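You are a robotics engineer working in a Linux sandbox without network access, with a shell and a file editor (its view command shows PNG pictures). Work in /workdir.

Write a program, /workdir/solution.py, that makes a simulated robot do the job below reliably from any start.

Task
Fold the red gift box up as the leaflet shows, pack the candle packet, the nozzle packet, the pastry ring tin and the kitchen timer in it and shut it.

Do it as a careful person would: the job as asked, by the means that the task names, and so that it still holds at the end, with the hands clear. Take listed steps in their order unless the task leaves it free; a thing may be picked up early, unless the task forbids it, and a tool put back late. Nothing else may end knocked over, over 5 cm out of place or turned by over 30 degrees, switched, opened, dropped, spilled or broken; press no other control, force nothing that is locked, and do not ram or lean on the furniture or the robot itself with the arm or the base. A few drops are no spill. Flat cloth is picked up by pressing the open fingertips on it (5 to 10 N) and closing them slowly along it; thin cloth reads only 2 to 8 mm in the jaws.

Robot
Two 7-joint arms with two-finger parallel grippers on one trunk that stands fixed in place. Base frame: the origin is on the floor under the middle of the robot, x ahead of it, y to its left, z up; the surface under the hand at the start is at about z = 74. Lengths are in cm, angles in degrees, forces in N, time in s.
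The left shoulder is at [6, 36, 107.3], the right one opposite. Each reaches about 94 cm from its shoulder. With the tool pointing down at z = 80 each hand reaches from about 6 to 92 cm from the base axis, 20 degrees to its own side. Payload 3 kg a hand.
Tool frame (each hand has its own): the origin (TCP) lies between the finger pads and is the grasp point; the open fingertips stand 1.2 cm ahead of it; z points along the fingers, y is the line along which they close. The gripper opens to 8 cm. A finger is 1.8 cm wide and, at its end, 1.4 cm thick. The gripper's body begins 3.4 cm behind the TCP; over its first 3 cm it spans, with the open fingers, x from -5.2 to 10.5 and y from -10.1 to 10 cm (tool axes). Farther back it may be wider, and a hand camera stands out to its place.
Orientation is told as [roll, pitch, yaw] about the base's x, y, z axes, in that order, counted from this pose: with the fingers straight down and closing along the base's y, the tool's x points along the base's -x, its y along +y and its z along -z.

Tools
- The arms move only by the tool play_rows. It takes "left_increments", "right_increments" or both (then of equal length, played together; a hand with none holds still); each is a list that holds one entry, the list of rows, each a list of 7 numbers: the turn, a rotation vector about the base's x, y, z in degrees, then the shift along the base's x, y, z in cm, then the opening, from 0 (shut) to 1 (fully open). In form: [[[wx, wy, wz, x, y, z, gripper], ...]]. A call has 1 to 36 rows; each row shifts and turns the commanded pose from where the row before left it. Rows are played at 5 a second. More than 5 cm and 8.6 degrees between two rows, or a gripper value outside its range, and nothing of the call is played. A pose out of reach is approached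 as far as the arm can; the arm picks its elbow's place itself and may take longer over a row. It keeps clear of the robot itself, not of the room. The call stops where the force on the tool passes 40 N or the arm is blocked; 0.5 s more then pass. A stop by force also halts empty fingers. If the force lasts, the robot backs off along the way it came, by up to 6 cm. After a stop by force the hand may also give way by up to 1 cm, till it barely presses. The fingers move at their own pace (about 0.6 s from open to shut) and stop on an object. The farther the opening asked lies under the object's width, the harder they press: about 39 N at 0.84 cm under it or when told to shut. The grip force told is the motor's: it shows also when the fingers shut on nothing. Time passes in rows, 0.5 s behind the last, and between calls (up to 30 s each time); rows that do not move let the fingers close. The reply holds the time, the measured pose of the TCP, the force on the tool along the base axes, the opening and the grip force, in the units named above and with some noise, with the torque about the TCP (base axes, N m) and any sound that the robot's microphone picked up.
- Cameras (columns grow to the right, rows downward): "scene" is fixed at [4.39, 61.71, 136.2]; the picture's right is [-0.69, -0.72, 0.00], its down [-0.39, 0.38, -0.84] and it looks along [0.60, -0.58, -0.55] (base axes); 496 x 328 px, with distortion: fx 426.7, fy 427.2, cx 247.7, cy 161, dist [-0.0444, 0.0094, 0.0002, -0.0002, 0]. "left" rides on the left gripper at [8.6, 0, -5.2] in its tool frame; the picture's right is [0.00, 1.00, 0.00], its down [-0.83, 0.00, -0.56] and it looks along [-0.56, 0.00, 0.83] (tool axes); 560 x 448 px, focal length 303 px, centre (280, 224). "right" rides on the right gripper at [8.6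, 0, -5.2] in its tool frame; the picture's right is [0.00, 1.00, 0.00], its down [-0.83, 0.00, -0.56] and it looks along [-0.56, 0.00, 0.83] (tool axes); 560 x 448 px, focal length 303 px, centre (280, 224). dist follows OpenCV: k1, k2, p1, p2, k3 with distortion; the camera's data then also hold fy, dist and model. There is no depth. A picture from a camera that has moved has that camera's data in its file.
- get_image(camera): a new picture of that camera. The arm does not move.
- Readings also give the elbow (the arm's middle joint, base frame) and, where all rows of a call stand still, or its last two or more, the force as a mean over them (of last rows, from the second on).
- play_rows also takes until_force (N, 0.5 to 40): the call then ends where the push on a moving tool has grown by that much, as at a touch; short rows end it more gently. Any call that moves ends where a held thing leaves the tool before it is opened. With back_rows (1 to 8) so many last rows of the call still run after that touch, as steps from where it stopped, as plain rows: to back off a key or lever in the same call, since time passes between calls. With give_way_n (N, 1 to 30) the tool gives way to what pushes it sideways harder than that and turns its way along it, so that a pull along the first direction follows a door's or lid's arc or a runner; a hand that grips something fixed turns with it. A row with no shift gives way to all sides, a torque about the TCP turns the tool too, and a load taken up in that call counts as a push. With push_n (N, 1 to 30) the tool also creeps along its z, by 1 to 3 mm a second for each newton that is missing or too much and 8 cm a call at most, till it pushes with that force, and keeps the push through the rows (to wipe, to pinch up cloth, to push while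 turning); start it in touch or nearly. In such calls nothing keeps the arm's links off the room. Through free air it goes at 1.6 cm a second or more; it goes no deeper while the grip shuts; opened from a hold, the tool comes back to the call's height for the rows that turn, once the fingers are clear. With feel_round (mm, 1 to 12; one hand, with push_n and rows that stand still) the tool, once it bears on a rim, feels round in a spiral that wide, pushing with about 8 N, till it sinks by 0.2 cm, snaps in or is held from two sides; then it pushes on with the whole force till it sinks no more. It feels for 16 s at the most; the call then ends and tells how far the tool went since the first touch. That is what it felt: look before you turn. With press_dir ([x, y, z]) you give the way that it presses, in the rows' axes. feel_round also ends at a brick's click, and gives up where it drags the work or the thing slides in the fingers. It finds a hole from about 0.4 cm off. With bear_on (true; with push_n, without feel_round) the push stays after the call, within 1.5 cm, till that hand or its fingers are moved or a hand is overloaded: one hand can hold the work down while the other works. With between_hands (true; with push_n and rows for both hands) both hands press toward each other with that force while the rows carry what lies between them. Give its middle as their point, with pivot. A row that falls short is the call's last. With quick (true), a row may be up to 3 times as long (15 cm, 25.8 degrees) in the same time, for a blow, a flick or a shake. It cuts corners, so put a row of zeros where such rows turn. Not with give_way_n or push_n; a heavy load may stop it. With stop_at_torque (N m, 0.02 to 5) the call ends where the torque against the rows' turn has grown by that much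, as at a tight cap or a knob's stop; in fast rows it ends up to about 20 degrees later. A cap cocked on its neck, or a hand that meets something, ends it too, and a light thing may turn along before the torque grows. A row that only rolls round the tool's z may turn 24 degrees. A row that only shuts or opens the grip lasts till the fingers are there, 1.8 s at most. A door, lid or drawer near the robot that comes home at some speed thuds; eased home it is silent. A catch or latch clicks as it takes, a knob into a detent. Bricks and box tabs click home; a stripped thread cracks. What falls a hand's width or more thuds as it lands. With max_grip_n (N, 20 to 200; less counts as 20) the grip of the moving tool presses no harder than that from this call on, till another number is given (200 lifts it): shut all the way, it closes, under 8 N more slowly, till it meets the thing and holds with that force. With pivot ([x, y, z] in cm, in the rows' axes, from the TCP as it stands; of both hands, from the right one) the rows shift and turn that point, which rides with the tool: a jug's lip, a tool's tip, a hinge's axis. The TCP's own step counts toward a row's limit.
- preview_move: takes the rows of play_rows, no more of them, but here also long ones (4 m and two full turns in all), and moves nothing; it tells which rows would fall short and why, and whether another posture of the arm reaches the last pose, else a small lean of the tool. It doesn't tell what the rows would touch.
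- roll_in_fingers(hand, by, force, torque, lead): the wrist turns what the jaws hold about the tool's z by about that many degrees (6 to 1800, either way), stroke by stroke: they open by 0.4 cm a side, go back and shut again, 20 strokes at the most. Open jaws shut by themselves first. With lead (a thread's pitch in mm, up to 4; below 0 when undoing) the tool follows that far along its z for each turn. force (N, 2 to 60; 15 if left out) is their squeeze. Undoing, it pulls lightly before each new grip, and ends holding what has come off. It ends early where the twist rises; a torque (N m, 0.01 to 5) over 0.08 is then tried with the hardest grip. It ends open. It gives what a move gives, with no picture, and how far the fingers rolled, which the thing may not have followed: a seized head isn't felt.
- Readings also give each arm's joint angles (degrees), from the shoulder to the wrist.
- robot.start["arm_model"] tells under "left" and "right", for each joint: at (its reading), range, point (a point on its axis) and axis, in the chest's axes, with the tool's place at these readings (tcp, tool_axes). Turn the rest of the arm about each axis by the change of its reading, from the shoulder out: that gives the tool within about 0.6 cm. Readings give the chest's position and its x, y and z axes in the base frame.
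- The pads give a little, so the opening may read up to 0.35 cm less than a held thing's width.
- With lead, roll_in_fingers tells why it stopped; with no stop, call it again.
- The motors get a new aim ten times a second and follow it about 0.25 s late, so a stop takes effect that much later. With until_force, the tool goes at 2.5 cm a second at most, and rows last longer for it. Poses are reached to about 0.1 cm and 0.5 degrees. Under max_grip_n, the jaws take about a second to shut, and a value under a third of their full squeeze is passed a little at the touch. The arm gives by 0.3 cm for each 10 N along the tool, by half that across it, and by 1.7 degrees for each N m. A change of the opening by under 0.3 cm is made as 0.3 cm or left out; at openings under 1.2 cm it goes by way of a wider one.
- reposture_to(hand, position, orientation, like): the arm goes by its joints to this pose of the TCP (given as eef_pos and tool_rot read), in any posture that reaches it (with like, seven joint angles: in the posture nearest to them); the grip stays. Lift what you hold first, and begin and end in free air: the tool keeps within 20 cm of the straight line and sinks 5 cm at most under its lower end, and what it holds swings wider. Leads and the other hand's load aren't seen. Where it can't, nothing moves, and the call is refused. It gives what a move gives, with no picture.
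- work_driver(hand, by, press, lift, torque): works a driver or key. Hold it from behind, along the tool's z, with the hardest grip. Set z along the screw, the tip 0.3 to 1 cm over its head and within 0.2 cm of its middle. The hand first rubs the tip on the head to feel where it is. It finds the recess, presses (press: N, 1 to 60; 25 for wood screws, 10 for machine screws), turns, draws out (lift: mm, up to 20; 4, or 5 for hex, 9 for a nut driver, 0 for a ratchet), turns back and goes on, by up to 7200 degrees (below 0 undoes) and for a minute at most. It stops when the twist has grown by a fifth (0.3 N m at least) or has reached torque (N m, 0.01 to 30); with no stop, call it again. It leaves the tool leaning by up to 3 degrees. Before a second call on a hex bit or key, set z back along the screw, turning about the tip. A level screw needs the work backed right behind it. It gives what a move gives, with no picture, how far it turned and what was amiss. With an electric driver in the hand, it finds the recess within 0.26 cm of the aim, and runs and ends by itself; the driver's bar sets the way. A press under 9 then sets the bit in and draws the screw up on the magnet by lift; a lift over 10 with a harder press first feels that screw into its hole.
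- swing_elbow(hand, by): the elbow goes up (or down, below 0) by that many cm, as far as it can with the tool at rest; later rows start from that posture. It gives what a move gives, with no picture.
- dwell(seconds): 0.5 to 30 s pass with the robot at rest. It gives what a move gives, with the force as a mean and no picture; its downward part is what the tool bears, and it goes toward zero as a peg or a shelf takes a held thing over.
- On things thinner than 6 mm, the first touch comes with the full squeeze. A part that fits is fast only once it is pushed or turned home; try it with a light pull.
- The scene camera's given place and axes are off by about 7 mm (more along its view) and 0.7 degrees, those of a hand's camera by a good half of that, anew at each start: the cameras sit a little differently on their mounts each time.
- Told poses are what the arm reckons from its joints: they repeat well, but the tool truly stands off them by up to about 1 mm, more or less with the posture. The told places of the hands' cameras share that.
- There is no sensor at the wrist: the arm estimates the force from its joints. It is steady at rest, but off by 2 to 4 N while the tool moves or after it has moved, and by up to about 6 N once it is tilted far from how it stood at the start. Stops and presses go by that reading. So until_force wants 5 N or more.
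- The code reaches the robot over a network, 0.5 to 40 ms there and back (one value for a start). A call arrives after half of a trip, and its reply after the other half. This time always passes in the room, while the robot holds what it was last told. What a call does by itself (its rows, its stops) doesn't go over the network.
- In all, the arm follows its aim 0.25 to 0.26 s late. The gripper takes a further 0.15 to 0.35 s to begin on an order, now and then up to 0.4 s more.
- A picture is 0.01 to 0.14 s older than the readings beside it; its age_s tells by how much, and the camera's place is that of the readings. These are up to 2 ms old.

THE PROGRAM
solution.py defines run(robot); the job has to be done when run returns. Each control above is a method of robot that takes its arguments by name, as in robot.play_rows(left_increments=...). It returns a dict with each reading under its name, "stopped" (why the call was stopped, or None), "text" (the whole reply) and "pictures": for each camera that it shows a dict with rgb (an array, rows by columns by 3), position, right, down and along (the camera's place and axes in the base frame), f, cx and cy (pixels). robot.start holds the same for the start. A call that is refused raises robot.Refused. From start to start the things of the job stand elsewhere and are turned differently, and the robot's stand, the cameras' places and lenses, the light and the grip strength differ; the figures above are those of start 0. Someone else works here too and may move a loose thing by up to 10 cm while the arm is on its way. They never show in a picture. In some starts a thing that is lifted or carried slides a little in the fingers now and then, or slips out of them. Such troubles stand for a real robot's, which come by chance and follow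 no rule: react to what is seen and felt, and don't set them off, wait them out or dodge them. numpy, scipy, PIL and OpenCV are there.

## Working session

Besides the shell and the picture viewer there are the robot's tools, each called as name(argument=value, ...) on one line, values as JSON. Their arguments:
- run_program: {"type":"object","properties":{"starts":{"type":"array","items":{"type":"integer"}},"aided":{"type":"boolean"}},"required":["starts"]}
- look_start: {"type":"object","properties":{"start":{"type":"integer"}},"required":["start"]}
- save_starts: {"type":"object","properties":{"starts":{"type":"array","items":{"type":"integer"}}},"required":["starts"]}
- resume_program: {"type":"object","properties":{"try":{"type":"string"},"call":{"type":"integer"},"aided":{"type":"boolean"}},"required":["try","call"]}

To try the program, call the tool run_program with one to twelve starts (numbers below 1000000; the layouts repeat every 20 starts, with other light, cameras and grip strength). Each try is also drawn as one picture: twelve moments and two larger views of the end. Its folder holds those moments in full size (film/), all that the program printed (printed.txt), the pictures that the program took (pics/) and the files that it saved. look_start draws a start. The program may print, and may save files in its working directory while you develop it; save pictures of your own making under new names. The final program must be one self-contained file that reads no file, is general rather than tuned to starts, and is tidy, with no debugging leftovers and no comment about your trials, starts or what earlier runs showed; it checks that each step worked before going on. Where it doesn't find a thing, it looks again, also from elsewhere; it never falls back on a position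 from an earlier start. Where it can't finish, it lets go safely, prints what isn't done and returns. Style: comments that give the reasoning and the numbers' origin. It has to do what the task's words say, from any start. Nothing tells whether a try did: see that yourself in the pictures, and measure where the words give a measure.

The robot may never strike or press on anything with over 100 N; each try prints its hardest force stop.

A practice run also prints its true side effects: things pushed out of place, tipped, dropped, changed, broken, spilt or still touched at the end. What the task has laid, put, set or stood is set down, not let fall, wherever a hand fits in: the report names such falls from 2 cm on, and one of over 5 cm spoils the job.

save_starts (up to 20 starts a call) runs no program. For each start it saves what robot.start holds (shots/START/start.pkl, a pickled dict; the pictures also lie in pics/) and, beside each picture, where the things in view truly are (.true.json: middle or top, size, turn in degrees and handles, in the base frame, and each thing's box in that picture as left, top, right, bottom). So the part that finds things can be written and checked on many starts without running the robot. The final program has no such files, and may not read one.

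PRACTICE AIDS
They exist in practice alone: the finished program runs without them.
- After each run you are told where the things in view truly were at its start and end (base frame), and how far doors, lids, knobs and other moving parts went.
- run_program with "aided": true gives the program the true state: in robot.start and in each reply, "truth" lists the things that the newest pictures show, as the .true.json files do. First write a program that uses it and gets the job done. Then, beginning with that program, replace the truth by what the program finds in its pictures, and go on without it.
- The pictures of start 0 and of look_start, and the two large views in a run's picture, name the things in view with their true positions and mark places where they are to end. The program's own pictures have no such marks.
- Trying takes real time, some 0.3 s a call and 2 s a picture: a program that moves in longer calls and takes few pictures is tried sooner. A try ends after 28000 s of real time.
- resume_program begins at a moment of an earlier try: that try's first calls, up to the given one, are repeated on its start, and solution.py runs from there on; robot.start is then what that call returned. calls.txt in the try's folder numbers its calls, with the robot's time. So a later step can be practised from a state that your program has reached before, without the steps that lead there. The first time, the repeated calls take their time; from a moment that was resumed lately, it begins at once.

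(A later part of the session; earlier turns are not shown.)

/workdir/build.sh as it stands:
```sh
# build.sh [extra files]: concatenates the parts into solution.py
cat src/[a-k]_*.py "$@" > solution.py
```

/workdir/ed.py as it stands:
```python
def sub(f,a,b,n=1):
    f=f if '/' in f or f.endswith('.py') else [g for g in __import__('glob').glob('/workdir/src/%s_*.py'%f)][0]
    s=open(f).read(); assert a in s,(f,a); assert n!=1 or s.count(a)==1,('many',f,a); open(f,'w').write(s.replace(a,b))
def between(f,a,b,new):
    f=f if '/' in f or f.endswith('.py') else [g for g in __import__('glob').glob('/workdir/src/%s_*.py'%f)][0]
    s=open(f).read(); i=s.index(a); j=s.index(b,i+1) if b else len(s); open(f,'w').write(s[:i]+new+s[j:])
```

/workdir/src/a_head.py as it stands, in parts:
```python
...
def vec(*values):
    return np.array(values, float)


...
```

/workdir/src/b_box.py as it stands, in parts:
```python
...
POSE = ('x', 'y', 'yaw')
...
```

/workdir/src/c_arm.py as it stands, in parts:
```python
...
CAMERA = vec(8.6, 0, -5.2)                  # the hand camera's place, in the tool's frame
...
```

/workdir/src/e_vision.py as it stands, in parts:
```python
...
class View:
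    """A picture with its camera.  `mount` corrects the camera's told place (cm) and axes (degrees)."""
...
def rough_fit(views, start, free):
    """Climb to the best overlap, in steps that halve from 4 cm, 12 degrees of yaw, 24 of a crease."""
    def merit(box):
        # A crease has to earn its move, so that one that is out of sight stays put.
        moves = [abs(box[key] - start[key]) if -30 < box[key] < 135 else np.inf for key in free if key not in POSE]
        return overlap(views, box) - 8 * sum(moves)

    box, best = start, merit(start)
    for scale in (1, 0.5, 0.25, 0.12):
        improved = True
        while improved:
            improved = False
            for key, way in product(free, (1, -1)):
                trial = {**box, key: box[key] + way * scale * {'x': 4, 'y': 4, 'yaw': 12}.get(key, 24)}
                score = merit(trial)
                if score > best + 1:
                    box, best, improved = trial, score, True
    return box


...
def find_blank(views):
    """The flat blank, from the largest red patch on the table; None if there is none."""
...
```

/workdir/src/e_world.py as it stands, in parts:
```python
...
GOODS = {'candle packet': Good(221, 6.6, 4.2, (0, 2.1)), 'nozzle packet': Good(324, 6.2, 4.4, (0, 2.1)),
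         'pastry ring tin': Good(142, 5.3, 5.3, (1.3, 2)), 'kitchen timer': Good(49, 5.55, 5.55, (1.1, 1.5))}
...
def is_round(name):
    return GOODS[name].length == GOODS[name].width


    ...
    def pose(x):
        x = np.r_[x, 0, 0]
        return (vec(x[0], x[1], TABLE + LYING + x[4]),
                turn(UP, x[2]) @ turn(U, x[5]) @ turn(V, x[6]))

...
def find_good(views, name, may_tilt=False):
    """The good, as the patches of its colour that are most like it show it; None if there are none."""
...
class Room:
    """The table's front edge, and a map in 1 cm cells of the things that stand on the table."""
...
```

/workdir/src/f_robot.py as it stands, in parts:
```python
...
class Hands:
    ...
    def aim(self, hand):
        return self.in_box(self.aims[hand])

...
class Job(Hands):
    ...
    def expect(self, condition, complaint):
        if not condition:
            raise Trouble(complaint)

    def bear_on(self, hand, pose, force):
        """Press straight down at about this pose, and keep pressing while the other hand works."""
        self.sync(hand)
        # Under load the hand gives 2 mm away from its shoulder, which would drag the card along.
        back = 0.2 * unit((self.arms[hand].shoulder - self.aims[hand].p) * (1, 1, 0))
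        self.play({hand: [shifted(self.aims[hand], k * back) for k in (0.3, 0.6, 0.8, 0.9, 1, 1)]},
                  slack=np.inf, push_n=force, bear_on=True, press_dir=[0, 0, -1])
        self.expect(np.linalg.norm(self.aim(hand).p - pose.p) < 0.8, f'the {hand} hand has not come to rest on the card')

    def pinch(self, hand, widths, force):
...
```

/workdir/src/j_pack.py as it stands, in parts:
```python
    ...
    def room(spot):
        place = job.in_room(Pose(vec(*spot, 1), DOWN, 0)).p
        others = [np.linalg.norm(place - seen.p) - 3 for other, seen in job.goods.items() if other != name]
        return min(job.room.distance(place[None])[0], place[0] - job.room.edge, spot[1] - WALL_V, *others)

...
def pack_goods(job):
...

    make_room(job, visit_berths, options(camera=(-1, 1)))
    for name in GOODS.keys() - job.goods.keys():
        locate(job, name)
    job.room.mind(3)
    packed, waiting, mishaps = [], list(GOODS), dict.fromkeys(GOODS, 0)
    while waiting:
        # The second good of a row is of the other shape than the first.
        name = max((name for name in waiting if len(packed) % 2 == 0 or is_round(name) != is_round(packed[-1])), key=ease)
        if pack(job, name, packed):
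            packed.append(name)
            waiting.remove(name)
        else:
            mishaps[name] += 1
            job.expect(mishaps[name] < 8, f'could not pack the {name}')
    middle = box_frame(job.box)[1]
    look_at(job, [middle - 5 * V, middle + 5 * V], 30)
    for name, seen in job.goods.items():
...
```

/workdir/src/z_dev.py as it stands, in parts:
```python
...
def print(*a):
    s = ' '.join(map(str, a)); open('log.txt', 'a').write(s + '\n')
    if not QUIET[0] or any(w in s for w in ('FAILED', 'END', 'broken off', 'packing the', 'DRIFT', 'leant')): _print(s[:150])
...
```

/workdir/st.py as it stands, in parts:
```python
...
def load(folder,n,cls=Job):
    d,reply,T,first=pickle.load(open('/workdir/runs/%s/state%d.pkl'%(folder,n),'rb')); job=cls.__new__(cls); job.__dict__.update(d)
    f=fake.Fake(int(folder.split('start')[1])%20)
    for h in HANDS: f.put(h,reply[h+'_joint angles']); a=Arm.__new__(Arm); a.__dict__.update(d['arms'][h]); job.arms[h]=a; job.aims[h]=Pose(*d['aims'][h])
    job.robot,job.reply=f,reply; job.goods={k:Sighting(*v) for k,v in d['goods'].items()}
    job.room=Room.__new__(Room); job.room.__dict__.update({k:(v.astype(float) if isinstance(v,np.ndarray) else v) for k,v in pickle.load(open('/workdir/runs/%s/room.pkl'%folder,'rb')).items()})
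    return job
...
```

```bash
cd /workdir && cat > /tmp/x.py <<'E'
from ed import *
sub('src/e_vision.py',"""                trial = {**box, key""","""                nudged = {**box, key""")
sub('src/e_vision.py',"merit(trial)","merit(nudged)")
sub('src/e_vision.py',"= trial, score, True","= nudged, score, True")
sub('f',"""        self.expect(np.linalg.norm(self.aim(hand).p - pose.p) < 0.8, f'the {hand} hand has not come to rest on the card')
""","""        self.expect(np.linalg.norm(self.aim(hand).p - pose.p) < 0.8, f'the {hand} hand does not rest on the card')
""")
sub('j',"""        name = max((name for name in waiting if len(packed) % 2 == 0 or is_round(name) != is_round(packed[-1])), key=ease)
""","""        fitting = [name for name in waiting if len(packed) % 2 == 0 or is_round(name) != is_round(packed[-1])]
        name = max(fitting, key=ease)
""")
E
PYTHONPATH=. python /tmp/x.py && ls runs/080_start66/pics | grep png | head -10 | tr '\n' ' '; cat runs/080_start66/pics/002_left.json | tr -d ' \n' | cut -c1-400; echo; cat > v_survey.py <<'E'
exec(open('/workdir/st.py').read())
import json
from PIL import Image
def pic(f):
    d=json.load(open(f[:-4]+'.json')); d['rgb']=np.array(Image.open(f).convert('RGB')); return d
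for d in sorted(glob.glob('runs/080_*')+glob.glob('runs/079_*')):
    fs=sorted(f for f in glob.glob(d+'/pics/*.png') if not f.split('/')[-1].startswith('000'))[:2]
    views=[]
    for f in fs:
        p=pic(f); A=np.array([p[k] for k in ('right','down','along')],float).T
        R=A@np.array([[0,1,0],[-.83,0,-.56],[-.56,0,.83]]); tcp=np.array(p['position'])-R@CAMERA
        balls=[(*(tcp+R@(0,s*(4+y),z)),r) for s in (1,-1) for y,z,r in ((0.6,0.4,1.4),(0.9,-1,1.6),(1.3,-2.4,1.9))]
        views.append(View(p,np.zeros(6),np.array(balls)))
    box=find_blank(views); left=views[0] if 'left' in fs[0] else views[1]
    G={n:s for n in GOODS for s in [find_good([left],n)] if s}
    r=Room(views,box,[s.p for s in G.values()]); old=pickle.load(open(d+'/room.pkl','rb'))
    print(d[5:],vec(*[box[k] for k in POSE]),len(G),'miss %.2f'%max(s.miss for s in G.values()),'edge',r.edge,old['edge'],'high cells',(r.heights>3).sum(),(old['heights']>3).sum())
E
python v_survey.py
```

```text
000_left.png 000_right.png 000_scene.png 002_left.png 003_right.png 009_left.png 010_right.png 020_left.png 021_right.png 029_right.png {"position":[35.92,11.99,123.99],"right":[-0.0015,1.0,0.0018],"down":[0.9249,0.0007,0.3802],"along":[0.3802,0.0023,-0.9249],"f":303.2,"cx":280.0,"cy":224.0,"age_s":0.036}

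079_start29 [ 52.1 -20.5  -5. ] 4 miss 0.06 edge 40.0 40.0 high cells 1591 1482
079_start38 [ 42.9 -16.8   0. ] 4 miss 0.08 edge 30.0 30.0 high cells 2345 2380
079_start39 [ 53.4 -21.6  19.9] 4 miss 0.08 edge 35.0 35.0 high cells 1828 1779
079_start40 [ 69.1 -14.3   0.1] 4 miss 0.07 edge 45.0 45.0 high cells 1315 1320
079_start42 [ 60.  -11.6 -14.1] 4 miss 0.08 edge 40.0 40.0 high cells 1603 1647
079_start51 [ 54.6 -35.9  10.9] 4 miss 0.08 edge 35.0 35.0 high cells 2180 2145
079_start53 [ 57.1 -27.8  31. ] 4 miss 0.09 edge 44.0 45.0 high cells 2478 2487
079_start54 [ 48.7 -24.2  22.3] 4 miss 0.06 edge 34.0 35.0 high cells 2124 2116
079_start56 [ 61.2 -17.4   1.5] 4 miss 0.09 edge 45.0 45.0 high cells 1822 1849
079_start57 [ 51.9 -30.4 -14.2] 4 miss 0.09 edge 40.0 40.0 high cells 2366 2511
080_start61 [ 46.7 -20.9   0.5] 4 miss 0.10 edge 30.0 30.0 high cells 2916 2817
080_start63 [ 58.5 -26.3 -26.2] 4 miss 0.08 edge 40.0 40.0 high cells 2160 2143
080_start64 [ 47.6 -13.1 -13.1] 4 miss 0.05 edge 37.0 37.0 high cells 2000 2011
080_start65 [ 52.6 -16.   15.3] 4 miss 0.09 edge 40.0 40.0 high cells 1555 1544
080_start66 [ 57.7 -25.7 -24. ] 4 miss 0.07 edge 45.0 45.0 high cells 2233 2174
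080_start67 [ 51.1 -19.6 -28.4] 4 miss 0.07 edge 35.0 35.0 high cells 2141 2125
080_start68 [ 50.2 -19.7  28.4] 4 miss 0.06 edge 30.0 30.0 high cells 2279 2319
080_start70 [ 58.5 -27.    9.3] 4 miss 0.08 edge 40.0 40.0 high cells 1604 1604
080_start71 [ 54.9 -36.   11.1] 4 miss 0.11 edge 35.0 35.0 high cells 2201 2169
080_start72 [ 58.3 -25.  -36.1] 4 miss 0.10 edge 40.0 40.0 high cells 1768 1653
080_start75 [ 52.6 -11.1   1.9] 4 miss 0.09 edge 35.0 35.0 high cells 2204 2262
080_start77 [ 52.1 -30.5 -15.7] 4 miss 0.08 edge 40.0 40.0 high cells 2417 2383
```

```bash
cd /workdir && sh build.sh && python -c "
import solution; print('ok', solution.run)" && awk 'length>120' solution.py | wc -l && grep -c "truth\|pickle\|open(" solution.py; cp solution.py final_v1.py; md5sum solution.py
```

```text
ok <function run at 0x7f9db59ac220>
0
0
5a902c01a8c9d990e184b2f17d8af8eb  solution.py
```

run_program(starts=[80,81,82,83,84,85,86,87,88,89], aided=false)

```text
start 80: the program ran to its end; ended at 1271 s after 709 calls; force stops 0; side effects: none; picture: runs/081_start80/film.png
truly, at the start (base frame, cm): red gift box middle [69.5, -14.2, 74.1], turned 180.0 degrees; candle packet middle [67.6, 27.9, 75.4], turned -132.0 degrees; red gift box inside top [69.5, -14.3, 74.3], turned 180.0 degrees; nozzle packet middle [53.0, 22.6, 75.4], turned -127.0 degrees; pastry ring tin middle [61.6, 32.9, 75.4], turned 140.0 degrees; kitchen timer middle [58.9, 17.6, 75.4], turned 140.0 degrees; red gift box right front ear middle [59.4, -3.4, 74.1], turned to -0.0 degrees (shut 90.0, open 0.0); red gift box right side middle [59.4, -14.1, 74.1], turned to -0.0 degrees (shut 90.0, open 0.0); white goods tray middle [60.2, 25.0, 74.6], turned 140.0 degrees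; red gift box right back ear middle [59.4, -24.7, 74.1], turned to 0.0 degrees (shut 90.0, open 0.0); red gift box front wall middle [69.5, -3.5, 74.1], turned to -0.0 degrees (shut 90.0, open 0.0); red gift box wall top middle [69.5, -0.7, 74.1], turned to -0.0 degrees (shut 90.0, open 0.0); red gift box inner wall middle [69.5, 2.0, 74.1], turned to 0.0 degrees (shut 90.0, open 0.0); red gift box back wall middle [69.5, -24.8, 74.1], turned to -0.0 degrees (shut 90.0, open 0.0); red gift box right lid wing middle [60.4, -35.2, 74.1], turned to 0.0 degrees (shut 90.0, open 0.0); red gift box left front ear middle [79.6, -3.4, 74.1], turned to -0.0 degrees (shut 90.0, open 0.0)
truly, at the end (base frame, cm): red gift box wall top middle [62.0, -6.3, 79.1], turned to 84.8 degrees (shut 90.0, open 0.0); red gift box front wall middle [62.1, -6.0, 76.6], turned to 89.4 degrees (shut 90.0, open 0.0); red gift box inner wall middle [61.9, -6.7, 76.7], turned to 94.3 degrees (shut 90.0, open 0.0); red gift box lid flap middle [61.8, -7.1, 76.8], turned to 86.2 degrees (shut 90.0, open 0.0); red gift box lid middle [59.8, -14.5, 78.9], turned to 93.5 degrees (shut 90.0, open 0.0); red gift box right back ear middle [53.2, -20.2, 76.6], turned to 89.4 degrees (shut 90.0, open 0.0); red gift box right lid wing middle [53.0, -12.4, 77.0], turned to 92.1 degrees (shut 90.0, open 0.0); red gift box right side middle [52.6, -11.9, 76.6], turned to 90.2 degrees (shut 90.0, open 0.0); red gift box back wall middle [57.8, -21.8, 76.6], turned to 87.5 degrees (shut 90.0, open 0.0); red gift box left side middle [67.4, -15.9, 76.6], turned to 89.4 degrees (shut 90.0, open 0.0); white goods tray middle [60.2, 25.0, 74.6], turned 140.0 degrees; red gift box leaflet middle [94.1, -15.4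, 87.3], turned -88.0 degrees
truly, parts that move: red gift box right front ear turns from 90 (shut) to 0 (open) degrees: -0 at the start, -27.8 to 138.2 on the way, 89.6 at the end; red gift box right side turns from 90 (shut) to 0 (open) degrees: -0 at the start, -0 to 148.4 on the way, 90.2 at the end; red gift box right back ear turns from 90 (shut) to 0 (open) degrees: 0 at the start, -27.9 to 148.5 on the way, 89.4 at the end; red gift box front wall turns from 90 (shut) to 0 (open) degrees: -0 at the start, -0.5 to 90.7 on the way, 89.4 at the end; red gift box wall top turns from 90 (shut) to 0 (open) degrees: -0 at the start, -0.2 to 97.4 on the way, 84.8 at the end; red gift box inner wall turns from 90 (shut) to 0 (open) degrees: 0 at the start, -1.4 to 104.3 on the way, 94.3 at the end; red gift box back wall turns from 90 (shut) to 0 (open) degrees: -0 at the start, -0.1 to 90.5 on the way, 87.5 at the end; red gift box right lid wing turns from 90 (shut) to 0 (open) degrees: 0 at the start, -0.5 to 158.4 on the way, 92.1 at the end
The box is folded, packed and shut.

start 81: the program ran to its end; ended at 1327 s after 739 calls; force stops 0; side effects: none; picture: runs/081_start81/film.png
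truly, at the start (base frame, cm): red gift box middle [47.3, -21.1, 74.1], turned -179.0 degrees; candle packet middle [69.7, 9.6, 75.4], turned -170.0 degrees; red gift box inside top [47.3, -21.3, 74.3], turned -179.0 degrees; nozzle packet middle [54.9, 14.4, 75.4], turned -165.0 degrees; pastry ring tin middle [68.1, 17.2, 75.4], turned 102.0 degrees; kitchen timer middle [56.5, 6.7, 75.4], turned 102.0 degrees; red gift box leaflet middle [76.4, -24.2, 87.3], turned -79.0 degrees; red gift box left side middle [57.4, -21.0, 74.1], turned to -0.0 degrees (shut 90.0, open 0.0); red gift box left front ear middle [57.3, -10.3, 74.1], turned to -0.0 degrees (shut 90.0, open 0.0); red gift box left back ear middle [57.5, -31.6, 74.1], turned to 0.0 degrees (shut 90.0, open 0.0); red gift box front wall middle [47.2, -10.5, 74.1], turned to -0.0 degrees (shut 90.0, open 0.0); red gift box back wall middle [47.4, -31.8, 74.1], turned to -0.0 degrees (shut 90.0, open 0.0); red gift box wall top middle [47.2, -7.7, 74.1], turned to -0.0 degrees (shut 90.0, open 0.0); red gift box inner wall middle [47.1, -5.0, 74.1], turned to 0.0 degrees (shut 90.0, open 0.0); blue t-shirt middle [71.5, 34.9, 76.8], its own corners (two of the hem, then the upper outer ends) [[65.2, 36.7, 74.2], [68.1, 28.0, 74.2], [71.1, 25.3, 74.1], [67.1, 43.2, 74.1]], the middle of its top edge [81.5, 32.8, 74.2], 21% lying open; red gift box right side middle [37.2, -21.2, 74.1], turned to -0.0 degrees (shut 90.0, open 0.0)
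truly, at the end (base frame, cm): red gift box wall top middle [53.1, -22.3, 79.1], turned to 85.9 degrees (shut 90.0, open 0.0); red gift box front wall middle [53.2, -21.9, 76.6], turned to 89.4 degrees (shut 90.0, open 0.0); red gift box inner wall middle [53.0, -22.6, 76.7], turned to 93.2 degrees (shut 90.0, open 0.0); red gift box lid flap middle [52.9, -23.1, 76.4], turned to 85.1 degrees (shut 90.0, open 0.0); red gift box lid middle [50.9, -30.5, 78.7], turned to 94.6 degrees (shut 90.0, open 0.0); red gift box left back ear middle [53.8, -38.7, 76.6], turned to 89.5 degrees (shut 90.0, open 0.0); red gift box left lid wing middle [57.8, -32.1, 76.9], turned to 94.2 degrees (shut 90.0, open 0.0); red gift box left side middle [58.5, -31.8, 76.6], turned to 89.6 degrees (shut 90.0, open 0.0); red gift box right lid wing middle [44.1, -28.5, 76.8], turned to 93.0 degrees (shut 90.0, open 0.0); red gift box back wall middle [48.9, -37.8, 76.6], turned to 87.6 degrees (shut 90.0, open 0.0); red gift box right side middle [43.7, -27.9, 76.6], turned to 89.9 degrees (shut 90.0, open 0.0); red gift box leaflet middle [76.0, -27.7, 87.3], turned -75.0 degrees; white goods tray middle [62.2, 11.1, 74.6], turned 103.0 degrees
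truly, parts that move: red gift box left side turns from 90 (shut) to 0 (open) degrees: -0 at the start, -0 to 147.3 on the way, 89.6 at the end; red gift box left front ear turns from 90 (shut) to 0 (open) degrees: -0 at the start, -9.2 to 138.3 on the way, 89.6 at the end; red gift box left back ear turns from 90 (shut) to 0 (open) degrees: 0 at the start, -25.6 to 143.8 on the way, 89.5 at the end; red gift box front wall turns from 90 (shut) to 0 (open) degrees: -0 at the start, -0 to 90.7 on the way, 89.4 at the end; red gift box back wall turns from 90 (shut) to 0 (open) degrees: -0 at the start, -0 to 90.5 on the way, 87.6 at the end; red gift box wall top turns from 90 (shut) to 0 (open) degrees: -0 at the start, -0 to 97.6 on the way, 85.9 at the end; red gift box inner wall turns from 90 (shut) to 0 (open) degrees: 0 at the start, -1.4 to 105.5 on the way, 93.2 at the end; red gift box right side turns from 90 (shut) to 0 (open) degrees: -0 at the start, -0 to 148.3 on the way, 89.9 at the end
The box is folded, packed and shut.

start 82: the program ran to its end; ended at 1248 s after 690 calls; force stops 0; side effects: none; picture: runs/081_start82/film.png
truly, at the start (base frame, cm): red gift box middle [60.6, -11.3, 74.1], turned 165.0 degrees; candle packet middle [60.0, 25.1, 75.4], turned -13.0 degrees; red gift box inside top [60.6, -11.4, 74.3], turned 165.0 degrees; nozzle packet middle [71.7, 14.8, 75.4], turned -8.0 degrees; pastry ring tin middle [58.4, 17.4, 75.4], turned -101.0 degrees; kitchen timer middle [73.2, 22.5, 75.4], turned -101.0 degrees; red gift box back wall middle [57.9, -21.5, 74.1], turned to -0.0 degrees (shut 90.0, open 0.0); red gift box right side middle [50.9, -8.7, 74.1], turned to -0.0 degrees (shut 90.0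, open 0.0); red gift box left side middle [70.4, -13.8, 74.1], turned to -0.0 degrees (shut 90.0, open 0.0); red gift box right back ear middle [48.2, -18.9, 74.1], turned to 0.0 degrees (shut 90.0, open 0.0); red gift box left back ear middle [67.7, -24.1, 74.1], turned to 0.0 degrees (shut 90.0, open 0.0); red gift box front wall middle [63.4, -1.0, 74.1], turned to -0.0 degrees (shut 90.0, open 0.0); white goods tray middle [66.1, 20.0, 74.6], turned -101.0 degrees; red gift box leaflet middle [85.8, -20.0, 87.3], turned -98.0 degrees; red gift box wall top middle [64.1, 1.7, 74.1], turned to -0.0 degrees (shut 90.0, open 0.0); red gift box right front ear middle [53.6, 1.7, 74.1], turned to -0.0 degrees (shut 90.0, open 0.0)
truly, at the end (base frame, cm): red gift box wall top middle [60.1, -10.4, 79.1], turned to 84.5 degrees (shut 90.0, open 0.0); red gift box front wall middle [60.2, -10.0, 76.6], turned to 89.4 degrees (shut 90.0, open 0.0); red gift box inner wall middle [60.0, -10.7, 76.7], turned to 94.6 degrees (shut 90.0, open 0.0); red gift box lid flap middle [59.9, -11.2, 76.7], turned to 85.8 degrees (shut 90.0, open 0.0); red gift box lid middle [57.9, -18.6, 78.9], turned to 93.9 degrees (shut 90.0, open 0.0); red gift box right back ear middle [51.3, -24.3, 76.6], turned to 89.4 degrees (shut 90.0, open 0.0); red gift box right lid wing middle [51.1, -16.5, 77.0], turned to 92.7 degrees (shut 90.0, open 0.0); red gift box right side middle [50.7, -16.0, 76.6], turned to 89.8 degrees (shut 90.0, open 0.0); red gift box left lid wing middle [64.8, -20.2, 77.0], turned to 92.2 degrees (shut 90.0, open 0.0); red gift box back wall middle [55.9, -25.9, 76.6], turned to 87.5 degrees (shut 90.0, open 0.0); red gift box left side middle [65.5, -19.9, 76.6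], turned to 89.5 degrees (shut 90.0, open 0.0); red gift box leaflet middle [85.8, -20.0, 87.3], turned -98.0 degrees; white goods tray middle [66.0, 19.5, 74.6], turned -102.0 degrees
truly, parts that move: red gift box back wall turns from 90 (shut) to 0 (open) degrees: -0 at the start, -0 to 90.5 on the way, 87.5 at the end; red gift box right side turns from 90 (shut) to 0 (open) degrees: -0 at the start, -0 to 147.7 on the way, 89.8 at the end; red gift box left side turns from 90 (shut) to 0 (open) degrees: -0 at the start, -0 to 148.4 on the way, 89.5 at the end; red gift box right back ear turns from 90 (shut) to 0 (open) degrees: 0 at the start, -27 to 148.1 on the way, 89.4 at the end; red gift box left back ear turns from 90 (shut) to 0 (open) degrees: 0 at the start, -27.9 to 144.6 on the way, 89.4 at the end; red gift box front wall turns from 90 (shut) to 0 (open) degrees: -0 at the start, -0 to 90.8 on the way, 89.4 at the end; red gift box wall top turns from 90 (shut) to 0 (open) degrees: -0 at the start, -0 to 97.5 on the way, 84.5 at the end; red gift box right front ear turns from 90 (shut) to 0 (open) degrees: -0 at the start, -10 to 139.5 on the way, 89.6 at the end
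The box is folded, packed and shut.

start 83: the program ran to its end; ended at 1309 s after 708 calls; force stops 0; side effects: none; picture: runs/081_start83/film.png
truly, at the start (base frame, cm): red gift box middle [58.9, -26.4, 74.1], turned 152.0 degrees; candle packet middle [69.2, 0.8, 75.4], turned 179.0 degrees; red gift box inside top [58.8, -26.6, 74.3], turned 152.0 degrees; nozzle packet middle [55.6, 8.3, 75.4], turned -176.0 degrees; pastry ring tin middle [69.1, 8.6, 75.4], turned 91.0 degrees; kitchen timer middle [55.7, 0.5, 75.4], turned 91.0 degrees; red gift box right back ear middle [45.0, -31.0, 74.1], turned to 0.0 degrees (shut 90.0, open 0.0); red gift box right side middle [50.0, -21.7, 74.1], turned to -0.0 degrees (shut 90.0, open 0.0); white goods tray middle [62.1, 4.4, 74.6], turned 91.0 degrees; red gift box back wall middle [53.9, -35.8, 74.1], turned to -0.0 degrees (shut 90.0, open 0.0); red gift box right lid wing middle [41.0, -40.8, 74.1], turned to 0.0 degrees (shut 90.0, open 0.0); red gift box right front ear middle [55.0, -12.2, 74.1], turned to -0.0 degrees (shut 90.0, open 0.0); red gift box lid middle [49.2, -44.7, 74.1], turned to 0.0 degrees (shut 90.0, open 0.0); red gift box front wall middle [63.9, -17.0, 74.1], turned to -0.0 degrees (shut 90.0, open 0.0); blue t-shirt middle [81.5, 29.9, 76.8], its own corners (two of the hem, then the upper outer ends) [[75.2, 31.7, 74.2], [78.1, 23.0, 74.2], [81.1, 20.3, 74.1], [77.1, 38.2, 74.1]], the middle of its top edge [91.5, 27.8, 74.2], 20% lying open; red gift box left back ear middle [62.9, -40.5, 74.1], turned to 0.0 degrees (shut 90.0, open 0.0)
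truly, at the end (base frame, cm): red gift box wall top middle [57.2, -26.3, 79.1], turned to 85.6 degrees (shut 90.0, open 0.0); red gift box front wall middle [57.3, -26.0, 76.6], turned to 89.4 degrees (shut 90.0, open 0.0); red gift box inner wall middle [57.1, -26.7, 76.7], turned to 93.5 degrees (shut 90.0, open 0.0); red gift box right back ear middle [48.3, -40.2, 76.6], turned to 89.4 degrees (shut 90.0, open 0.0); red gift box lid flap middle [57.0, -27.1, 76.5], turned to 85.3 degrees (shut 90.0, open 0.0); red gift box back wall middle [53.0, -41.8, 76.6], turned to 87.6 degrees (shut 90.0, open 0.0); red gift box lid middle [54.9, -34.6, 78.8], turned to 94.5 degrees (shut 90.0, open 0.0); red gift box right lid wing middle [48.2, -32.5, 76.9], turned to 93.4 degrees (shut 90.0, open 0.0); red gift box right side middle [47.7, -31.9, 76.6], turned to 90.0 degrees (shut 90.0, open 0.0); red gift box left lid wing middle [61.9, -36.2, 76.9], turned to 91.8 degrees (shut 90.0, open 0.0); red gift box left side middle [62.5, -35.9, 76.6], turned to 89.6 degrees (shut 90.0, open 0.0); red gift box leaflet middle [89.7, -20.1, 87.3], turned -90.0 degrees; white goods tray middle [62.1, 4.4, 74.6], turned 91.0 degrees
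truly, parts that move: red gift box right back ear turns from 90 (shut) to 0 (open) degrees: 0 at the start, -23.7 to 145.6 on the way, 89.4 at the end; red gift box right side turns from 90 (shut) to 0 (open) degrees: -0 at the start, -0 to 146.6 on the way, 90 at the end; red gift box back wall turns from 90 (shut) to 0 (open) degrees: -0 at the start, -0.2 to 90.5 on the way, 87.6 at the end; red gift box right lid wing turns from 90 (shut) to 0 (open) degrees: 0 at the start, -0.6 to 160.4 on the way, 93.4 at the end; red gift box right front ear turns from 90 (shut) to 0 (open) degrees: -0 at the start, -8.3 to 140.6 on the way, 89.6 at the end; red gift box lid turns from 90 (shut) to 0 (open) degrees: 0 at the start, -1.2 to 94.5 on the way, 94.5 at the end; red gift box front wall turns from 90 (shut) to 0 (open) degrees: -0 at the start, -0 to 90.7 on the way, 89.4 at the end; red gift box left back ear turns from 90 (shut) to 0 (open) degrees: 0 at the start, -25.8 to 143.2 on the way, 89.5 at the end
The box is folded, packed and shut.

start 84: the program ran to its end; ended at 1298 s after 720 calls; force stops 0; side effects: none; picture: runs/081_start84/film.png
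truly, at the start (base frame, cm): red gift box middle [47.5, -12.7, 74.1], turned 168.0 degrees; candle packet middle [47.9, 28.7, 75.4], turned -88.0 degrees; red gift box inside top [47.5, -12.9, 74.3], turned 168.0 degrees; nozzle packet middle [41.1, 14.6, 75.4], turned -83.0 degrees; pastry ring tin middle [40.1, 28.1, 75.4], turned -176.0 degrees; kitchen timer middle [48.9, 15.2, 75.4], turned -176.0 degrees; white goods tray middle [44.6, 21.4, 74.6], turned -176.0 degrees; blue t-shirt middle [76.5, 39.9, 76.8], its own corners (two of the hem, then the upper outer ends) [[70.2, 41.7, 74.2], [73.1, 33.0, 74.2], [76.1, 30.3, 74.1], [72.1, 48.1, 74.1]], the middle of its top edge [86.5, 37.8, 74.2], 20% lying open; red gift box leaflet middle [82.6, -13.3, 87.3], turned -77.0 degrees; red gift box left side middle [57.4, -14.8, 74.1], turned to -0.0 degrees (shut 90.0, open 0.0); red gift box left front ear middle [59.6, -4.3, 74.1], turned to -0.0 degrees (shut 90.0, open 0.0); red gift box inner wall middle [50.9, 3.1, 74.1], turned to 0.0 degrees (shut 90.0, open 0.0); red gift box front wall middle [49.7, -2.3, 74.1], turned to -0.0 degrees (shut 90.0, open 0.0); red gift box left back ear middle [55.2, -25.2, 74.1], turned to 0.0 degrees (shut 90.0, open 0.0); red gift box wall top middle [50.3, 0.4, 74.1], turned to -0.0 degrees (shut 90.0, open 0.0); red gift box back wall middle [45.3, -23.1, 74.1], turned to -0.0 degrees (shut 90.0, open 0.0)
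truly, at the end (base frame, cm): red gift box wall top middle [55.1, -10.3, 79.1], turned to 84.2 degrees (shut 90.0, open 0.0); red gift box front wall middle [55.2, -10.0, 76.6], turned to 89.4 degrees (shut 90.0, open 0.0); red gift box inner wall middle [55.0, -10.7, 76.7], turned to 95.0 degrees (shut 90.0, open 0.0); red gift box lid flap middle [54.9, -11.1, 76.7], turned to 85.9 degrees (shut 90.0, open 0.0); red gift box lid middle [52.9, -18.6, 78.9], turned to 93.8 degrees (shut 90.0, open 0.0); red gift box left back ear middle [55.8, -26.7, 76.6], turned to 89.5 degrees (shut 90.0, open 0.0); red gift box left lid wing middle [59.9, -20.2, 77.0], turned to 91.9 degrees (shut 90.0, open 0.0); red gift box left side middle [60.5, -19.9, 76.6], turned to 89.5 degrees (shut 90.0, open 0.0); red gift box back wall middle [51.0, -25.9, 76.6], turned to 87.5 degrees (shut 90.0, open 0.0); red gift box right side middle [45.7, -15.9, 76.6], turned to 90.0 degrees (shut 90.0, open 0.0); red gift box leaflet middle [82.6, -13.3, 87.3], turned -77.0 degrees; white goods tray middle [44.6, 21.4, 74.6], turned -176.0 degrees
truly, parts that move: red gift box left side turns from 90 (shut) to 0 (open) degrees: -0 at the start, -0 to 146.2 on the way, 89.5 at the end; red gift box left front ear turns from 90 (shut) to 0 (open) degrees: -0 at the start, -7.5 to 136 on the way, 89.6 at the end; red gift box inner wall turns from 90 (shut) to 0 (open) degrees: 0 at the start, -1.4 to 107.7 on the way, 95 at the end; red gift box front wall turns from 90 (shut) to 0 (open) degrees: -0 at the start, -0 to 90.9 on the way, 89.4 at the end; red gift box left back ear turns from 90 (shut) to 0 (open) degrees: 0 at the start, -22.5 to 143 on the way, 89.5 at the end; red gift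 box wall top turns from 90 (shut) to 0 (open) degrees: -0 at the start, -0 to 98 on the way, 84.2 at the end; red gift box back wall turns from 90 (shut) to 0 (open) degrees: -0 at the start, -0 to 90.5 on the way, 87.5 at the end; red gift box lid turns from 90 (shut) to 0 (open) degrees: -0 at the start, -2.5 to 93.8 on the way, 93.8 at the end
The box is folded, packed and shut.

start 85: the program ran to its end; ended at 1171 s after 640 calls; force stops 0; side effects: none; picture: runs/081_start85/film.png
truly, at the start (base frame, cm): red gift box middle [53.0, -16.0, 74.1], turned -165.0 degrees; candle packet middle [72.7, 13.3, 75.4], turned 179.0 degrees; red gift box inside top [53.0, -16.2, 74.3], turned -165.0 degrees; nozzle packet middle [59.0, 20.9, 75.4], turned -176.0 degrees; pastry ring tin middle [72.5, 21.1, 75.4], turned 91.0 degrees; kitchen timer middle [59.2, 13.1, 75.4], turned 91.0 degrees; red gift box back wall middle [55.8, -26.3, 74.1], turned to -0.0 degrees (shut 90.0, open 0.0); red gift box left lid wing middle [67.2, -34.0, 74.1], turned to 0.0 degrees (shut 90.0, open 0.0); red gift box left back ear middle [65.5, -23.6, 74.1], turned to 0.0 degrees (shut 90.0, open 0.0); red gift box lid middle [58.4, -36.0, 74.1], turned to 0.0 degrees (shut 90.0, open 0.0); red gift box right lid wing middle [49.7, -38.7, 74.1], turned to 0.0 degrees (shut 90.0, open 0.0); red gift box lid flap middle [60.9, -45.3, 74.1], turned to 0.0 degrees (shut 90.0, open 0.0); red gift box right back ear middle [46.0, -28.9, 74.1], turned to 0.0 degrees (shut 90.0, open 0.0); white goods tray middle [65.6, 17.0, 74.6], turned 91.0 degrees; red gift box left side middle [62.7, -13.4, 74.1], turned to -0.0 degrees (shut 90.0, open 0.0); red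 gift box leaflet middle [87.3, -21.4, 87.3], turned -82.0 degrees
truly, at the end (base frame, cm): red gift box wall top middle [49.4, -6.2, 79.1], turned to 85.1 degrees (shut 90.0, open 0.0); red gift box front wall middle [49.4, -5.9, 76.6], turned to 89.4 degrees (shut 90.0, open 0.0); red gift box inner wall middle [49.4, -6.6, 76.7], turned to 94.0 degrees (shut 90.0, open 0.0); red gift box lid flap middle [49.4, -7.0, 76.8], turned to 86.3 degrees (shut 90.0, open 0.0); red gift box lid middle [49.3, -14.8, 78.9], turned to 93.4 degrees (shut 90.0, open 0.0); red gift box left back ear middle [54.1, -22.0, 76.6], turned to 89.4 degrees (shut 90.0, open 0.0); red gift box left lid wing middle [56.4, -14.6, 77.0], turned to 91.8 degrees (shut 90.0, open 0.0); red gift box left side middle [56.9, -14.2, 76.6], turned to 89.4 degrees (shut 90.0, open 0.0); red gift box back wall middle [49.1, -22.3, 76.6], turned to 87.5 degrees (shut 90.0, open 0.0); red gift box right side middle [41.6, -13.9, 76.6], turned to 90.0 degrees (shut 90.0, open 0.0); red gift box leaflet middle [87.3, -21.4, 87.3], turned -82.0 degrees; white goods tray middle [65.7, 16.7, 74.6], turned 91.0 degrees
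truly, parts that move: red gift box back wall turns from 90 (shut) to 0 (open) degrees: -0 at the start, -0.1 to 90.5 on the way, 87.5 at the end; red gift box left lid wing turns from 90 (shut) to 0 (open) degrees: 0 at the start, -0.3 to 158.2 on the way, 91.8 at the end; red gift box left back ear turns from 90 (shut) to 0 (open) degrees: 0 at the start, -27.3 to 145 on the way, 89.4 at the end; red gift box lid turns from 90 (shut) to 0 (open) degrees: 0 at the start, -3.2 to 93.4 on the way, 93.4 at the end; red gift box right lid wing turns from 90 (shut) to 0 (open) degrees: 0 at the start, -0.3 to 158.5 on the way, 92 at the end; red gift box lid flap turns from 90 (shut) to 0 (open) degrees: 0 at the start, -8.9 to 106.5 on the way, 86.3 at the end; red gift box right back ear turns from 90 (shut) to 0 (open) degrees: 0 at the start, -26.6 to 147.1 on the way, 89.4 at the end; red gift box left side turns from 90 (shut) to 0 (open) degrees: -0 at the start, -0 to 147.9 on the way, 89.4 at the end
The box is folded, packed and shut.

start 86: the program ran to its end; ended at 1327 s after 812 calls; force stops 0; side effects: none; picture: runs/081_start86/film.png
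truly, at the start (base frame, cm): red gift box middle [57.9, -25.5, 74.1], turned 156.0 degrees; candle packet middle [77.2, 4.0, 75.4], turned 170.0 degrees; red gift box inside top [57.8, -25.6, 74.3], turned 156.0 degrees; nozzle packet middle [64.9, 13.5, 75.4], turned 175.0 degrees; pastry ring tin middle [78.3, 11.7, 75.4], turned 82.0 degrees; kitchen timer middle [63.9, 5.8, 75.4], turned 82.0 degrees; red gift box front wall middle [62.2, -15.8, 74.1], turned to -0.0 degrees (shut 90.0, open 0.0); red gift box left side middle [67.1, -29.6, 74.1], turned to -0.0 degrees (shut 90.0, open 0.0); red gift box wall top middle [63.4, -13.2, 74.1], turned to -0.0 degrees (shut 90.0, open 0.0); red gift box left front ear middle [71.5, -19.8, 74.1], turned to -0.0 degrees (shut 90.0, open 0.0); red gift box right side middle [48.7, -21.3, 74.1], turned to -0.0 degrees (shut 90.0, open 0.0); red gift box back wall middle [53.5, -35.2, 74.1], turned to -0.0 degrees (shut 90.0, open 0.0); red gift box inner wall middle [64.5, -10.7, 74.1], turned to -0.0 degrees (shut 90.0, open 0.0); red gift box right front ear middle [53.1, -11.5, 74.1], turned to -0.0 degrees (shut 90.0, open 0.0); red gift box left back ear middle [62.8, -39.2, 74.1], turned to 0.0 degrees (shut 90.0, open 0.0); red gift box right back ear middle [44.3, -31.0, 74.1], turned to 0.0 degrees (shut 90.0, open 0.0)
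truly, at the end (base frame, cm): red gift box middle [54.5, -14.5, 74.1], turned -176.0 degrees; candle packet middle [51.8, -20.4, 75.3], turned -177.0 degrees; red gift box inside top [54.5, -14.7, 74.3], turned -176.0 degrees; nozzle packet middle [57.4, -11.9, 75.3], turned -176.0 degrees; pastry ring tin middle [50.7, -13.3, 75.3], turned 41.0 degrees; kitchen timer middle [57.9, -21.1, 75.4], turned 39.0 degrees; red gift box wall top middle [54.0, -6.7, 79.1], turned to 86.6 degrees (shut 90.0, open 0.0); red gift box front wall middle [53.9, -6.3, 76.6], turned to 89.4 degrees (shut 90.0, open 0.0); red gift box inner wall middle [54.0, -7.1, 76.7], turned to 92.5 degrees (shut 90.0, open 0.0); red gift box left side middle [62.1, -14.0, 76.6], turned to 89.0 degrees (shut 90.0, open 0.0); red gift box right side middle [46.8, -15.0, 76.6], turned to 89.7 degrees (shut 90.0, open 0.0); red gift box right back ear middle [50.0, -22.9, 76.6], turned to 85.1 degrees (shut 90.0, open 0.0); red gift box left back ear middle [60.3, -23.3, 76.6], turned to 61.9 degrees (shut 90.0, open 0.0); white goods tray middle [70.8, 8.5, 74.6], turned 83.0 degrees; red gift box back wall middle [55.1, -25.1, 74.4], turned to 6.8 degrees (shut 90.0, open 0.0); red gift box left lid wing middle [62.8, -34.9, 77.3], turned to 92.7 degrees (shut 90.0, open 0.0)
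truly, parts that move: red gift box front wall turns from 90 (shut) to 0 (open) degrees: -0 at the start, -0.1 to 90.6 on the way, 89.4 at the end; red gift box left side turns from 90 (shut) to 0 (open) degrees: -0 at the start, -0 to 150.1 on the way, 89 at the end; red gift box wall top turns from 90 (shut) to 0 (open) degrees: -0 at the start, -0.1 to 97.7 on the way, 86.6 at the end; red gift box left front ear turns from 90 (shut) to 0 (open) degrees: -0 at the start, -33.4 to 133.9 on the way, 89.6 at the end; red gift box right side turns from 90 (shut) to 0 (open) degrees: -0 at the start, -0 to 146.9 on the way, 89.7 at the end; red gift box back wall turns from 90 (shut) to 0 (open) degrees: -0 at the start, -0 to 90.2 on the way, 6.8 at the end; red gift box inner wall turns from 90 (shut) to 0 (open) degrees: -0 at the start, -1.4 to 105.3 on the way, 92.5 at the end; red gift box right front ear turns from 90 (shut) to 0 (open) degrees: -0 at the start, -8.7 to 136.6 on the way, 89.6 at the end
packing the nozzle packet: the fingers do not get round the nozzle packet
packing the nozzle packet: the fingers do not get round the nozzle packet
packing the nozzle packet: the fingers do not get round the nozzle packet
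packing the nozzle packet: the fingers do not get round the nozzle packet
packing the nozzle packet: the fingers do not get round the nozzle packet
Stopped: the kitchen timer does not lie in the box.  Not done: pack the goods, shut the box

start 87: the program ran to its end; ended at 1262 s after 692 calls; force stops 0; side effects: none; picture: runs/081_start87/film.png
truly, at the start (base frame, cm): red gift box middle [51.3, -19.2, 74.1], turned 151.0 degrees; candle packet middle [45.0, 22.4, 75.4], turned 62.0 degrees; red gift box inside top [51.2, -19.4, 74.3], turned 151.0 degrees; nozzle packet middle [57.9, 31.2, 75.4], turned 67.0 degrees; pastry ring tin middle [52.1, 19.0, 75.4], turned -26.0 degrees; kitchen timer middle [50.9, 34.5, 75.4], turned -26.0 degrees; red gift box front wall middle [56.4, -9.9, 74.1], turned to -0.0 degrees (shut 90.0, open 0.0); red gift box right side middle [42.4, -14.3, 74.1], turned to -0.0 degrees (shut 90.0, open 0.0); red gift box wall top middle [57.7, -7.5, 74.1], turned to -0.0 degrees (shut 90.0, open 0.0); red gift box right front ear middle [47.6, -4.9, 74.1], turned to -0.0 degrees (shut 90.0, open 0.0); red gift box left side middle [60.1, -24.1, 74.1], turned to -0.0 degrees (shut 90.0, open 0.0); red gift box inner wall middle [59.1, -5.0, 74.1], turned to 0.0 degrees (shut 90.0, open 0.0); red gift box left front ear middle [65.3, -14.7, 74.1], turned to -0.0 degrees (shut 90.0, open 0.0); red gift box back wall middle [46.2, -28.5, 74.1], turned to -0.0 degrees (shut 90.0, open 0.0); red gift box right back ear middle [37.3, -23.6, 74.1], turned to 0.0 degrees (shut 90.0, open 0.0); red gift box left back ear middle [55.0, -33.3, 74.1], turned to 0.0 degrees (shut 90.0, open 0.0)
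truly, at the end (base frame, cm): red gift box wall top middle [50.6, -10.5, 79.1], turned to 84.1 degrees (shut 90.0, open 0.0); red gift box front wall middle [50.6, -10.1, 76.6], turned to 89.4 degrees (shut 90.0, open 0.0); red gift box inner wall middle [50.6, -10.8, 76.7], turned to 95.0 degrees (shut 90.0, open 0.0); red gift box lid flap middle [50.6, -11.3, 76.6], turned to 85.9 degrees (shut 90.0, open 0.0); red gift box lid middle [50.3, -19.0, 78.8], turned to 93.9 degrees (shut 90.0, open 0.0); red gift box left back ear middle [55.0, -26.3, 76.6], turned to 89.4 degrees (shut 90.0, open 0.0); red gift box leaflet middle [79.6, -17.5, 87.3], turned -79.0 degrees; red gift box left lid wing middle [57.5, -19.0, 77.0], turned to 91.8 degrees (shut 90.0, open 0.0); red gift box left side middle [58.0, -18.6, 76.6], turned to 89.5 degrees (shut 90.0, open 0.0); red gift box back wall middle [50.1, -26.6, 76.6], turned to 87.6 degrees (shut 90.0, open 0.0); red gift box right side middle [42.7, -18.1, 76.6], turned to 89.9 degrees (shut 90.0, open 0.0); white goods tray middle [51.5, 27.0, 74.6], turned -26.0 degrees
truly, parts that move: red gift box front wall turns from 90 (shut) to 0 (open) degrees: -0 at the start, -0 to 90.8 on the way, 89.4 at the end; red gift box right side turns from 90 (shut) to 0 (open) degrees: -0 at the start, -0 to 147.9 on the way, 89.9 at the end; red gift box wall top turns from 90 (shut) to 0 (open) degrees: -0 at the start, -0.1 to 97.8 on the way, 84.1 at the end; red gift box right front ear turns from 90 (shut) to 0 (open) degrees: -0 at the start, -27.2 to 136.6 on the way, 89.6 at the end; red gift box left side turns from 90 (shut) to 0 (open) degrees: -0 at the start, -0 to 147.6 on the way, 89.5 at the end; red gift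 box inner wall turns from 90 (shut) to 0 (open) degrees: 0 at the start, -1.5 to 108.8 on the way, 95 at the end; red gift box left front ear turns from 90 (shut) to 0 (open) degrees: -0 at the start, -9.7 to 136.1 on the way, 89.6 at the end; red gift box back wall turns from 90 (shut) to 0 (open) degrees: -0 at the start, -0.1 to 90.5 on the way, 87.6 at the end
The box is folded, packed and shut.

start 88: the program ran to its end; ended at 1264 s after 690 calls; force stops 0; side effects: none; picture: runs/081_start88/film.png
truly, at the start (base frame, cm): red gift box middle [50.4, -20.5, 74.1], turned -152.0 degrees; candle packet middle [40.9, 17.0, 75.4], turned -2.0 degrees; red gift box inside top [50.4, -20.6, 74.3], turned -152.0 degrees; nozzle packet middle [54.4, 9.2, 75.4], turned 3.0 degrees; pastry ring tin middle [40.9, 9.2, 75.4], turned -90.0 degrees; kitchen timer middle [54.4, 17.0, 75.4], turned -90.0 degrees; red gift box left side middle [59.3, -15.7, 74.1], turned to -0.0 degrees (shut 90.0, open 0.0); red gift box left back ear middle [64.3, -25.0, 74.1], turned to 0.0 degrees (shut 90.0, open 0.0); red gift box back wall middle [55.4, -29.8, 74.1], turned to -0.0 degrees (shut 90.0, open 0.0); red gift box leaflet middle [79.4, -13.8, 87.3], turned -83.0 degrees; red gift box left front ear middle [54.2, -6.2, 74.1], turned to -0.0 degrees (shut 90.0, open 0.0); blue t-shirt middle [71.5, 39.9, 76.8], its own corners (two of the hem, then the upper outer ends) [[65.2, 41.7, 74.2], [68.1, 33.0, 74.2], [71.1, 30.3, 74.1], [67.1, 48.1, 74.1]], the middle of its top edge [81.5, 37.8, 74.2], 20% lying open; red gift box left lid wing middle [68.3, -34.7, 74.1], turned to 0.0 degrees (shut 90.0, open 0.0); red gift box front wall middle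 [45.3, -11.1, 74.1], turned to -0.0 degrees (shut 90.0, open 0.0); red gift box lid middle [60.2, -38.7, 74.1], turned to 0.0 degrees (shut 90.0, open 0.0); red gift box right side middle [41.5, -25.2, 74.1], turned to -0.0 degrees (shut 90.0, open 0.0)
truly, at the end (base frame, cm): red gift box wall top middle [53.0, -18.2, 79.1], turned to 85.6 degrees (shut 90.0, open 0.0); red gift box front wall middle [53.1, -17.9, 76.6], turned to 89.4 degrees (shut 90.0, open 0.0); red gift box inner wall middle [52.9, -18.6, 76.7], turned to 93.6 degrees (shut 90.0, open 0.0); red gift box lid flap middle [52.8, -19.1, 76.5], turned to 85.2 degrees (shut 90.0, open 0.0); red gift box lid middle [50.9, -26.5, 78.8], turned to 94.5 degrees (shut 90.0, open 0.0); red gift box left back ear middle [53.8, -34.7, 76.6], turned to 89.4 degrees (shut 90.0, open 0.0); red gift box left lid wing middle [57.8, -28.1, 76.9], turned to 91.8 degrees (shut 90.0, open 0.0); red gift box left side middle [58.5, -27.8, 76.6], turned to 89.6 degrees (shut 90.0, open 0.0); red gift box right side middle [43.6, -23.9, 76.6], turned to 89.9 degrees (shut 90.0, open 0.0); red gift box back wall middle [48.9, -33.8, 76.6], turned to 87.6 degrees (shut 90.0, open 0.0); red gift box leaflet middle [79.4, -13.8, 87.3], turned -83.0 degrees; white goods tray middle [47.9, 13.2, 74.6], turned -90.0 degrees
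truly, parts that move: red gift box left side turns from 90 (shut) to 0 (open) degrees: -0 at the start, -0 to 149.2 on the way, 89.6 at the end; red gift box left back ear turns from 90 (shut) to 0 (open) degrees: 0 at the start, -30.7 to 146.5 on the way, 89.4 at the end; red gift box back wall turns from 90 (shut) to 0 (open) degrees: -0 at the start, -0 to 90.5 on the way, 87.6 at the end; red gift box left front ear turns from 90 (shut) to 0 (open) degrees: -0 at the start, -12 to 137.5 on the way, 89.6 at the end; red gift box left lid wing turns from 90 (shut) to 0 (open) degrees: 0 at the start, -0.1 to 158.1 on the way, 91.8 at the end; red gift box front wall turns from 90 (shut) to 0 (open) degrees: -0 at the start, -0 to 90.6 on the way, 89.4 at the end; red gift box lid turns from 90 (shut) to 0 (open) degrees: 0 at the start, -2.2 to 94.5 on the way, 94.5 at the end; red gift box right side turns from 90 (shut) to 0 (open) degrees: -0 at the start, -0 to 146.8 on the way, 89.9 at the end
The box is folded, packed and shut.

start 89: the program ran to its end; ended at 1221 s after 692 calls; force stops 0; side effects: none; picture: runs/081_start89/film.png
truly, at the start (base frame, cm): red gift box middle [51.3, -20.3, 74.1], turned 175.0 degrees; candle packet middle [52.9, 28.6, 75.4], turned -85.0 degrees; red gift box inside top [51.3, -20.5, 74.3], turned 175.0 degrees; nozzle packet middle [46.8, 14.3, 75.4], turned -80.0 degrees; pastry ring tin middle [45.2, 27.7, 75.4], turned -173.0 degrees; kitchen timer middle [54.5, 15.2, 75.4], turned -173.0 degrees; red gift box front wall middle [52.2, -9.7, 74.1], turned to -0.0 degrees (shut 90.0, open 0.0); red gift box wall top middle [52.5, -6.9, 74.1], turned to -0.0 degrees (shut 90.0,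 open 0.0); red gift box left front ear middle [62.3, -10.5, 74.1], turned to -0.0 degrees (shut 90.0, open 0.0); red gift box left side middle [61.4, -21.2, 74.1], turned to -0.0 degrees (shut 90.0, open 0.0); red gift box inner wall middle [52.7, -4.2, 74.1], turned to 0.0 degrees (shut 90.0, open 0.0); red gift box right front ear middle [42.2, -8.7, 74.1], turned to -0.0 degrees (shut 90.0, open 0.0); red gift box right side middle [41.2, -19.4, 74.1], turned to -0.0 degrees (shut 90.0, open 0.0); red gift box back wall middle [50.4, -30.9, 74.1], turned to -0.0 degrees (shut 90.0, open 0.0); red gift box left back ear middle [60.5, -31.7, 74.1], turned to 0.0 degrees (shut 90.0, open 0.0); red gift box right back ear middle [40.3, -30.0, 74.1], turned to 0.0 degrees (shut 90.0, open 0.0)
truly, at the end (base frame, cm): red gift box middle [58.1, -17.8, 74.1], turned 164.0 degrees; red gift box wall top middle [60.2, -10.3, 79.1], turned to 86.2 degrees (shut 90.0, open 0.0); red gift box front wall middle [60.3, -10.0, 76.6], turned to 89.4 degrees (shut 90.0, open 0.0); red gift box inner wall middle [60.1, -10.6, 76.7], turned to 93.0 degrees (shut 90.0, open 0.0); red gift box lid flap middle [60.0, -11.1, 76.6], turned to 85.6 degrees (shut 90.0, open 0.0); red gift box lid middle [57.9, -18.5, 78.8], turned to 94.1 degrees (shut 90.0, open 0.0); red gift box right back ear middle [51.2, -24.1, 76.6], turned to 89.4 degrees (shut 90.0, open 0.0); red gift box right lid wing middle [51.1, -16.3, 76.9], turned to 91.6 degrees (shut 90.0, open 0.0); red gift box right side middle [50.7, -15.8, 76.6], turned to 90.0 degrees (shut 90.0, open 0.0); red gift box left lid wing middle [64.8, -20.2, 76.9], turned to 91.6 degrees (shut 90.0, open 0.0); red gift box back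 wall middle [55.8, -25.8, 76.6], turned to 87.5 degrees (shut 90.0, open 0.0); red gift box left side middle [65.5, -19.9, 76.6], turned to 89.5 degrees (shut 90.0, open 0.0); red gift box leaflet middle [87.2, -13.3, 87.3], turned -92.0 degrees; white goods tray middle [50.0, 21.2, 74.6], turned -173.0 degrees
truly, parts that move: red gift box front wall turns from 90 (shut) to 0 (open) degrees: -0 at the start, -0 to 90.8 on the way, 89.4 at the end; red gift box wall top turns from 90 (shut) to 0 (open) degrees: -0 at the start, -0.1 to 97.6 on the way, 86.2 at the end; red gift box left front ear turns from 90 (shut) to 0 (open) degrees: -0 at the start, -32.2 to 136 on the way, 89.6 at the end; red gift box left side turns from 90 (shut) to 0 (open) degrees: -0 at the start, -0 to 149.7 on the way, 89.5 at the end; red gift box inner wall turns from 90 (shut) to 0 (open) degrees: 0 at the start, -1.4 to 105.1 on the way, 93 at the end; red gift box right front ear turns from 90 (shut) to 0 (open) degrees: -0 at the start, -10.2 to 137.6 on the way, 89.6 at the end; red gift box right side turns from 90 (shut) to 0 (open) degrees: -0 at the start, -0 to 147.8 on the way, 90 at the end; red gift box back wall turns from 90 (shut) to 0 (open) degrees: -0 at the start, -0.1 to 90.5 on the way, 87.5 at the end
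The box is folded, packed and shut.
```

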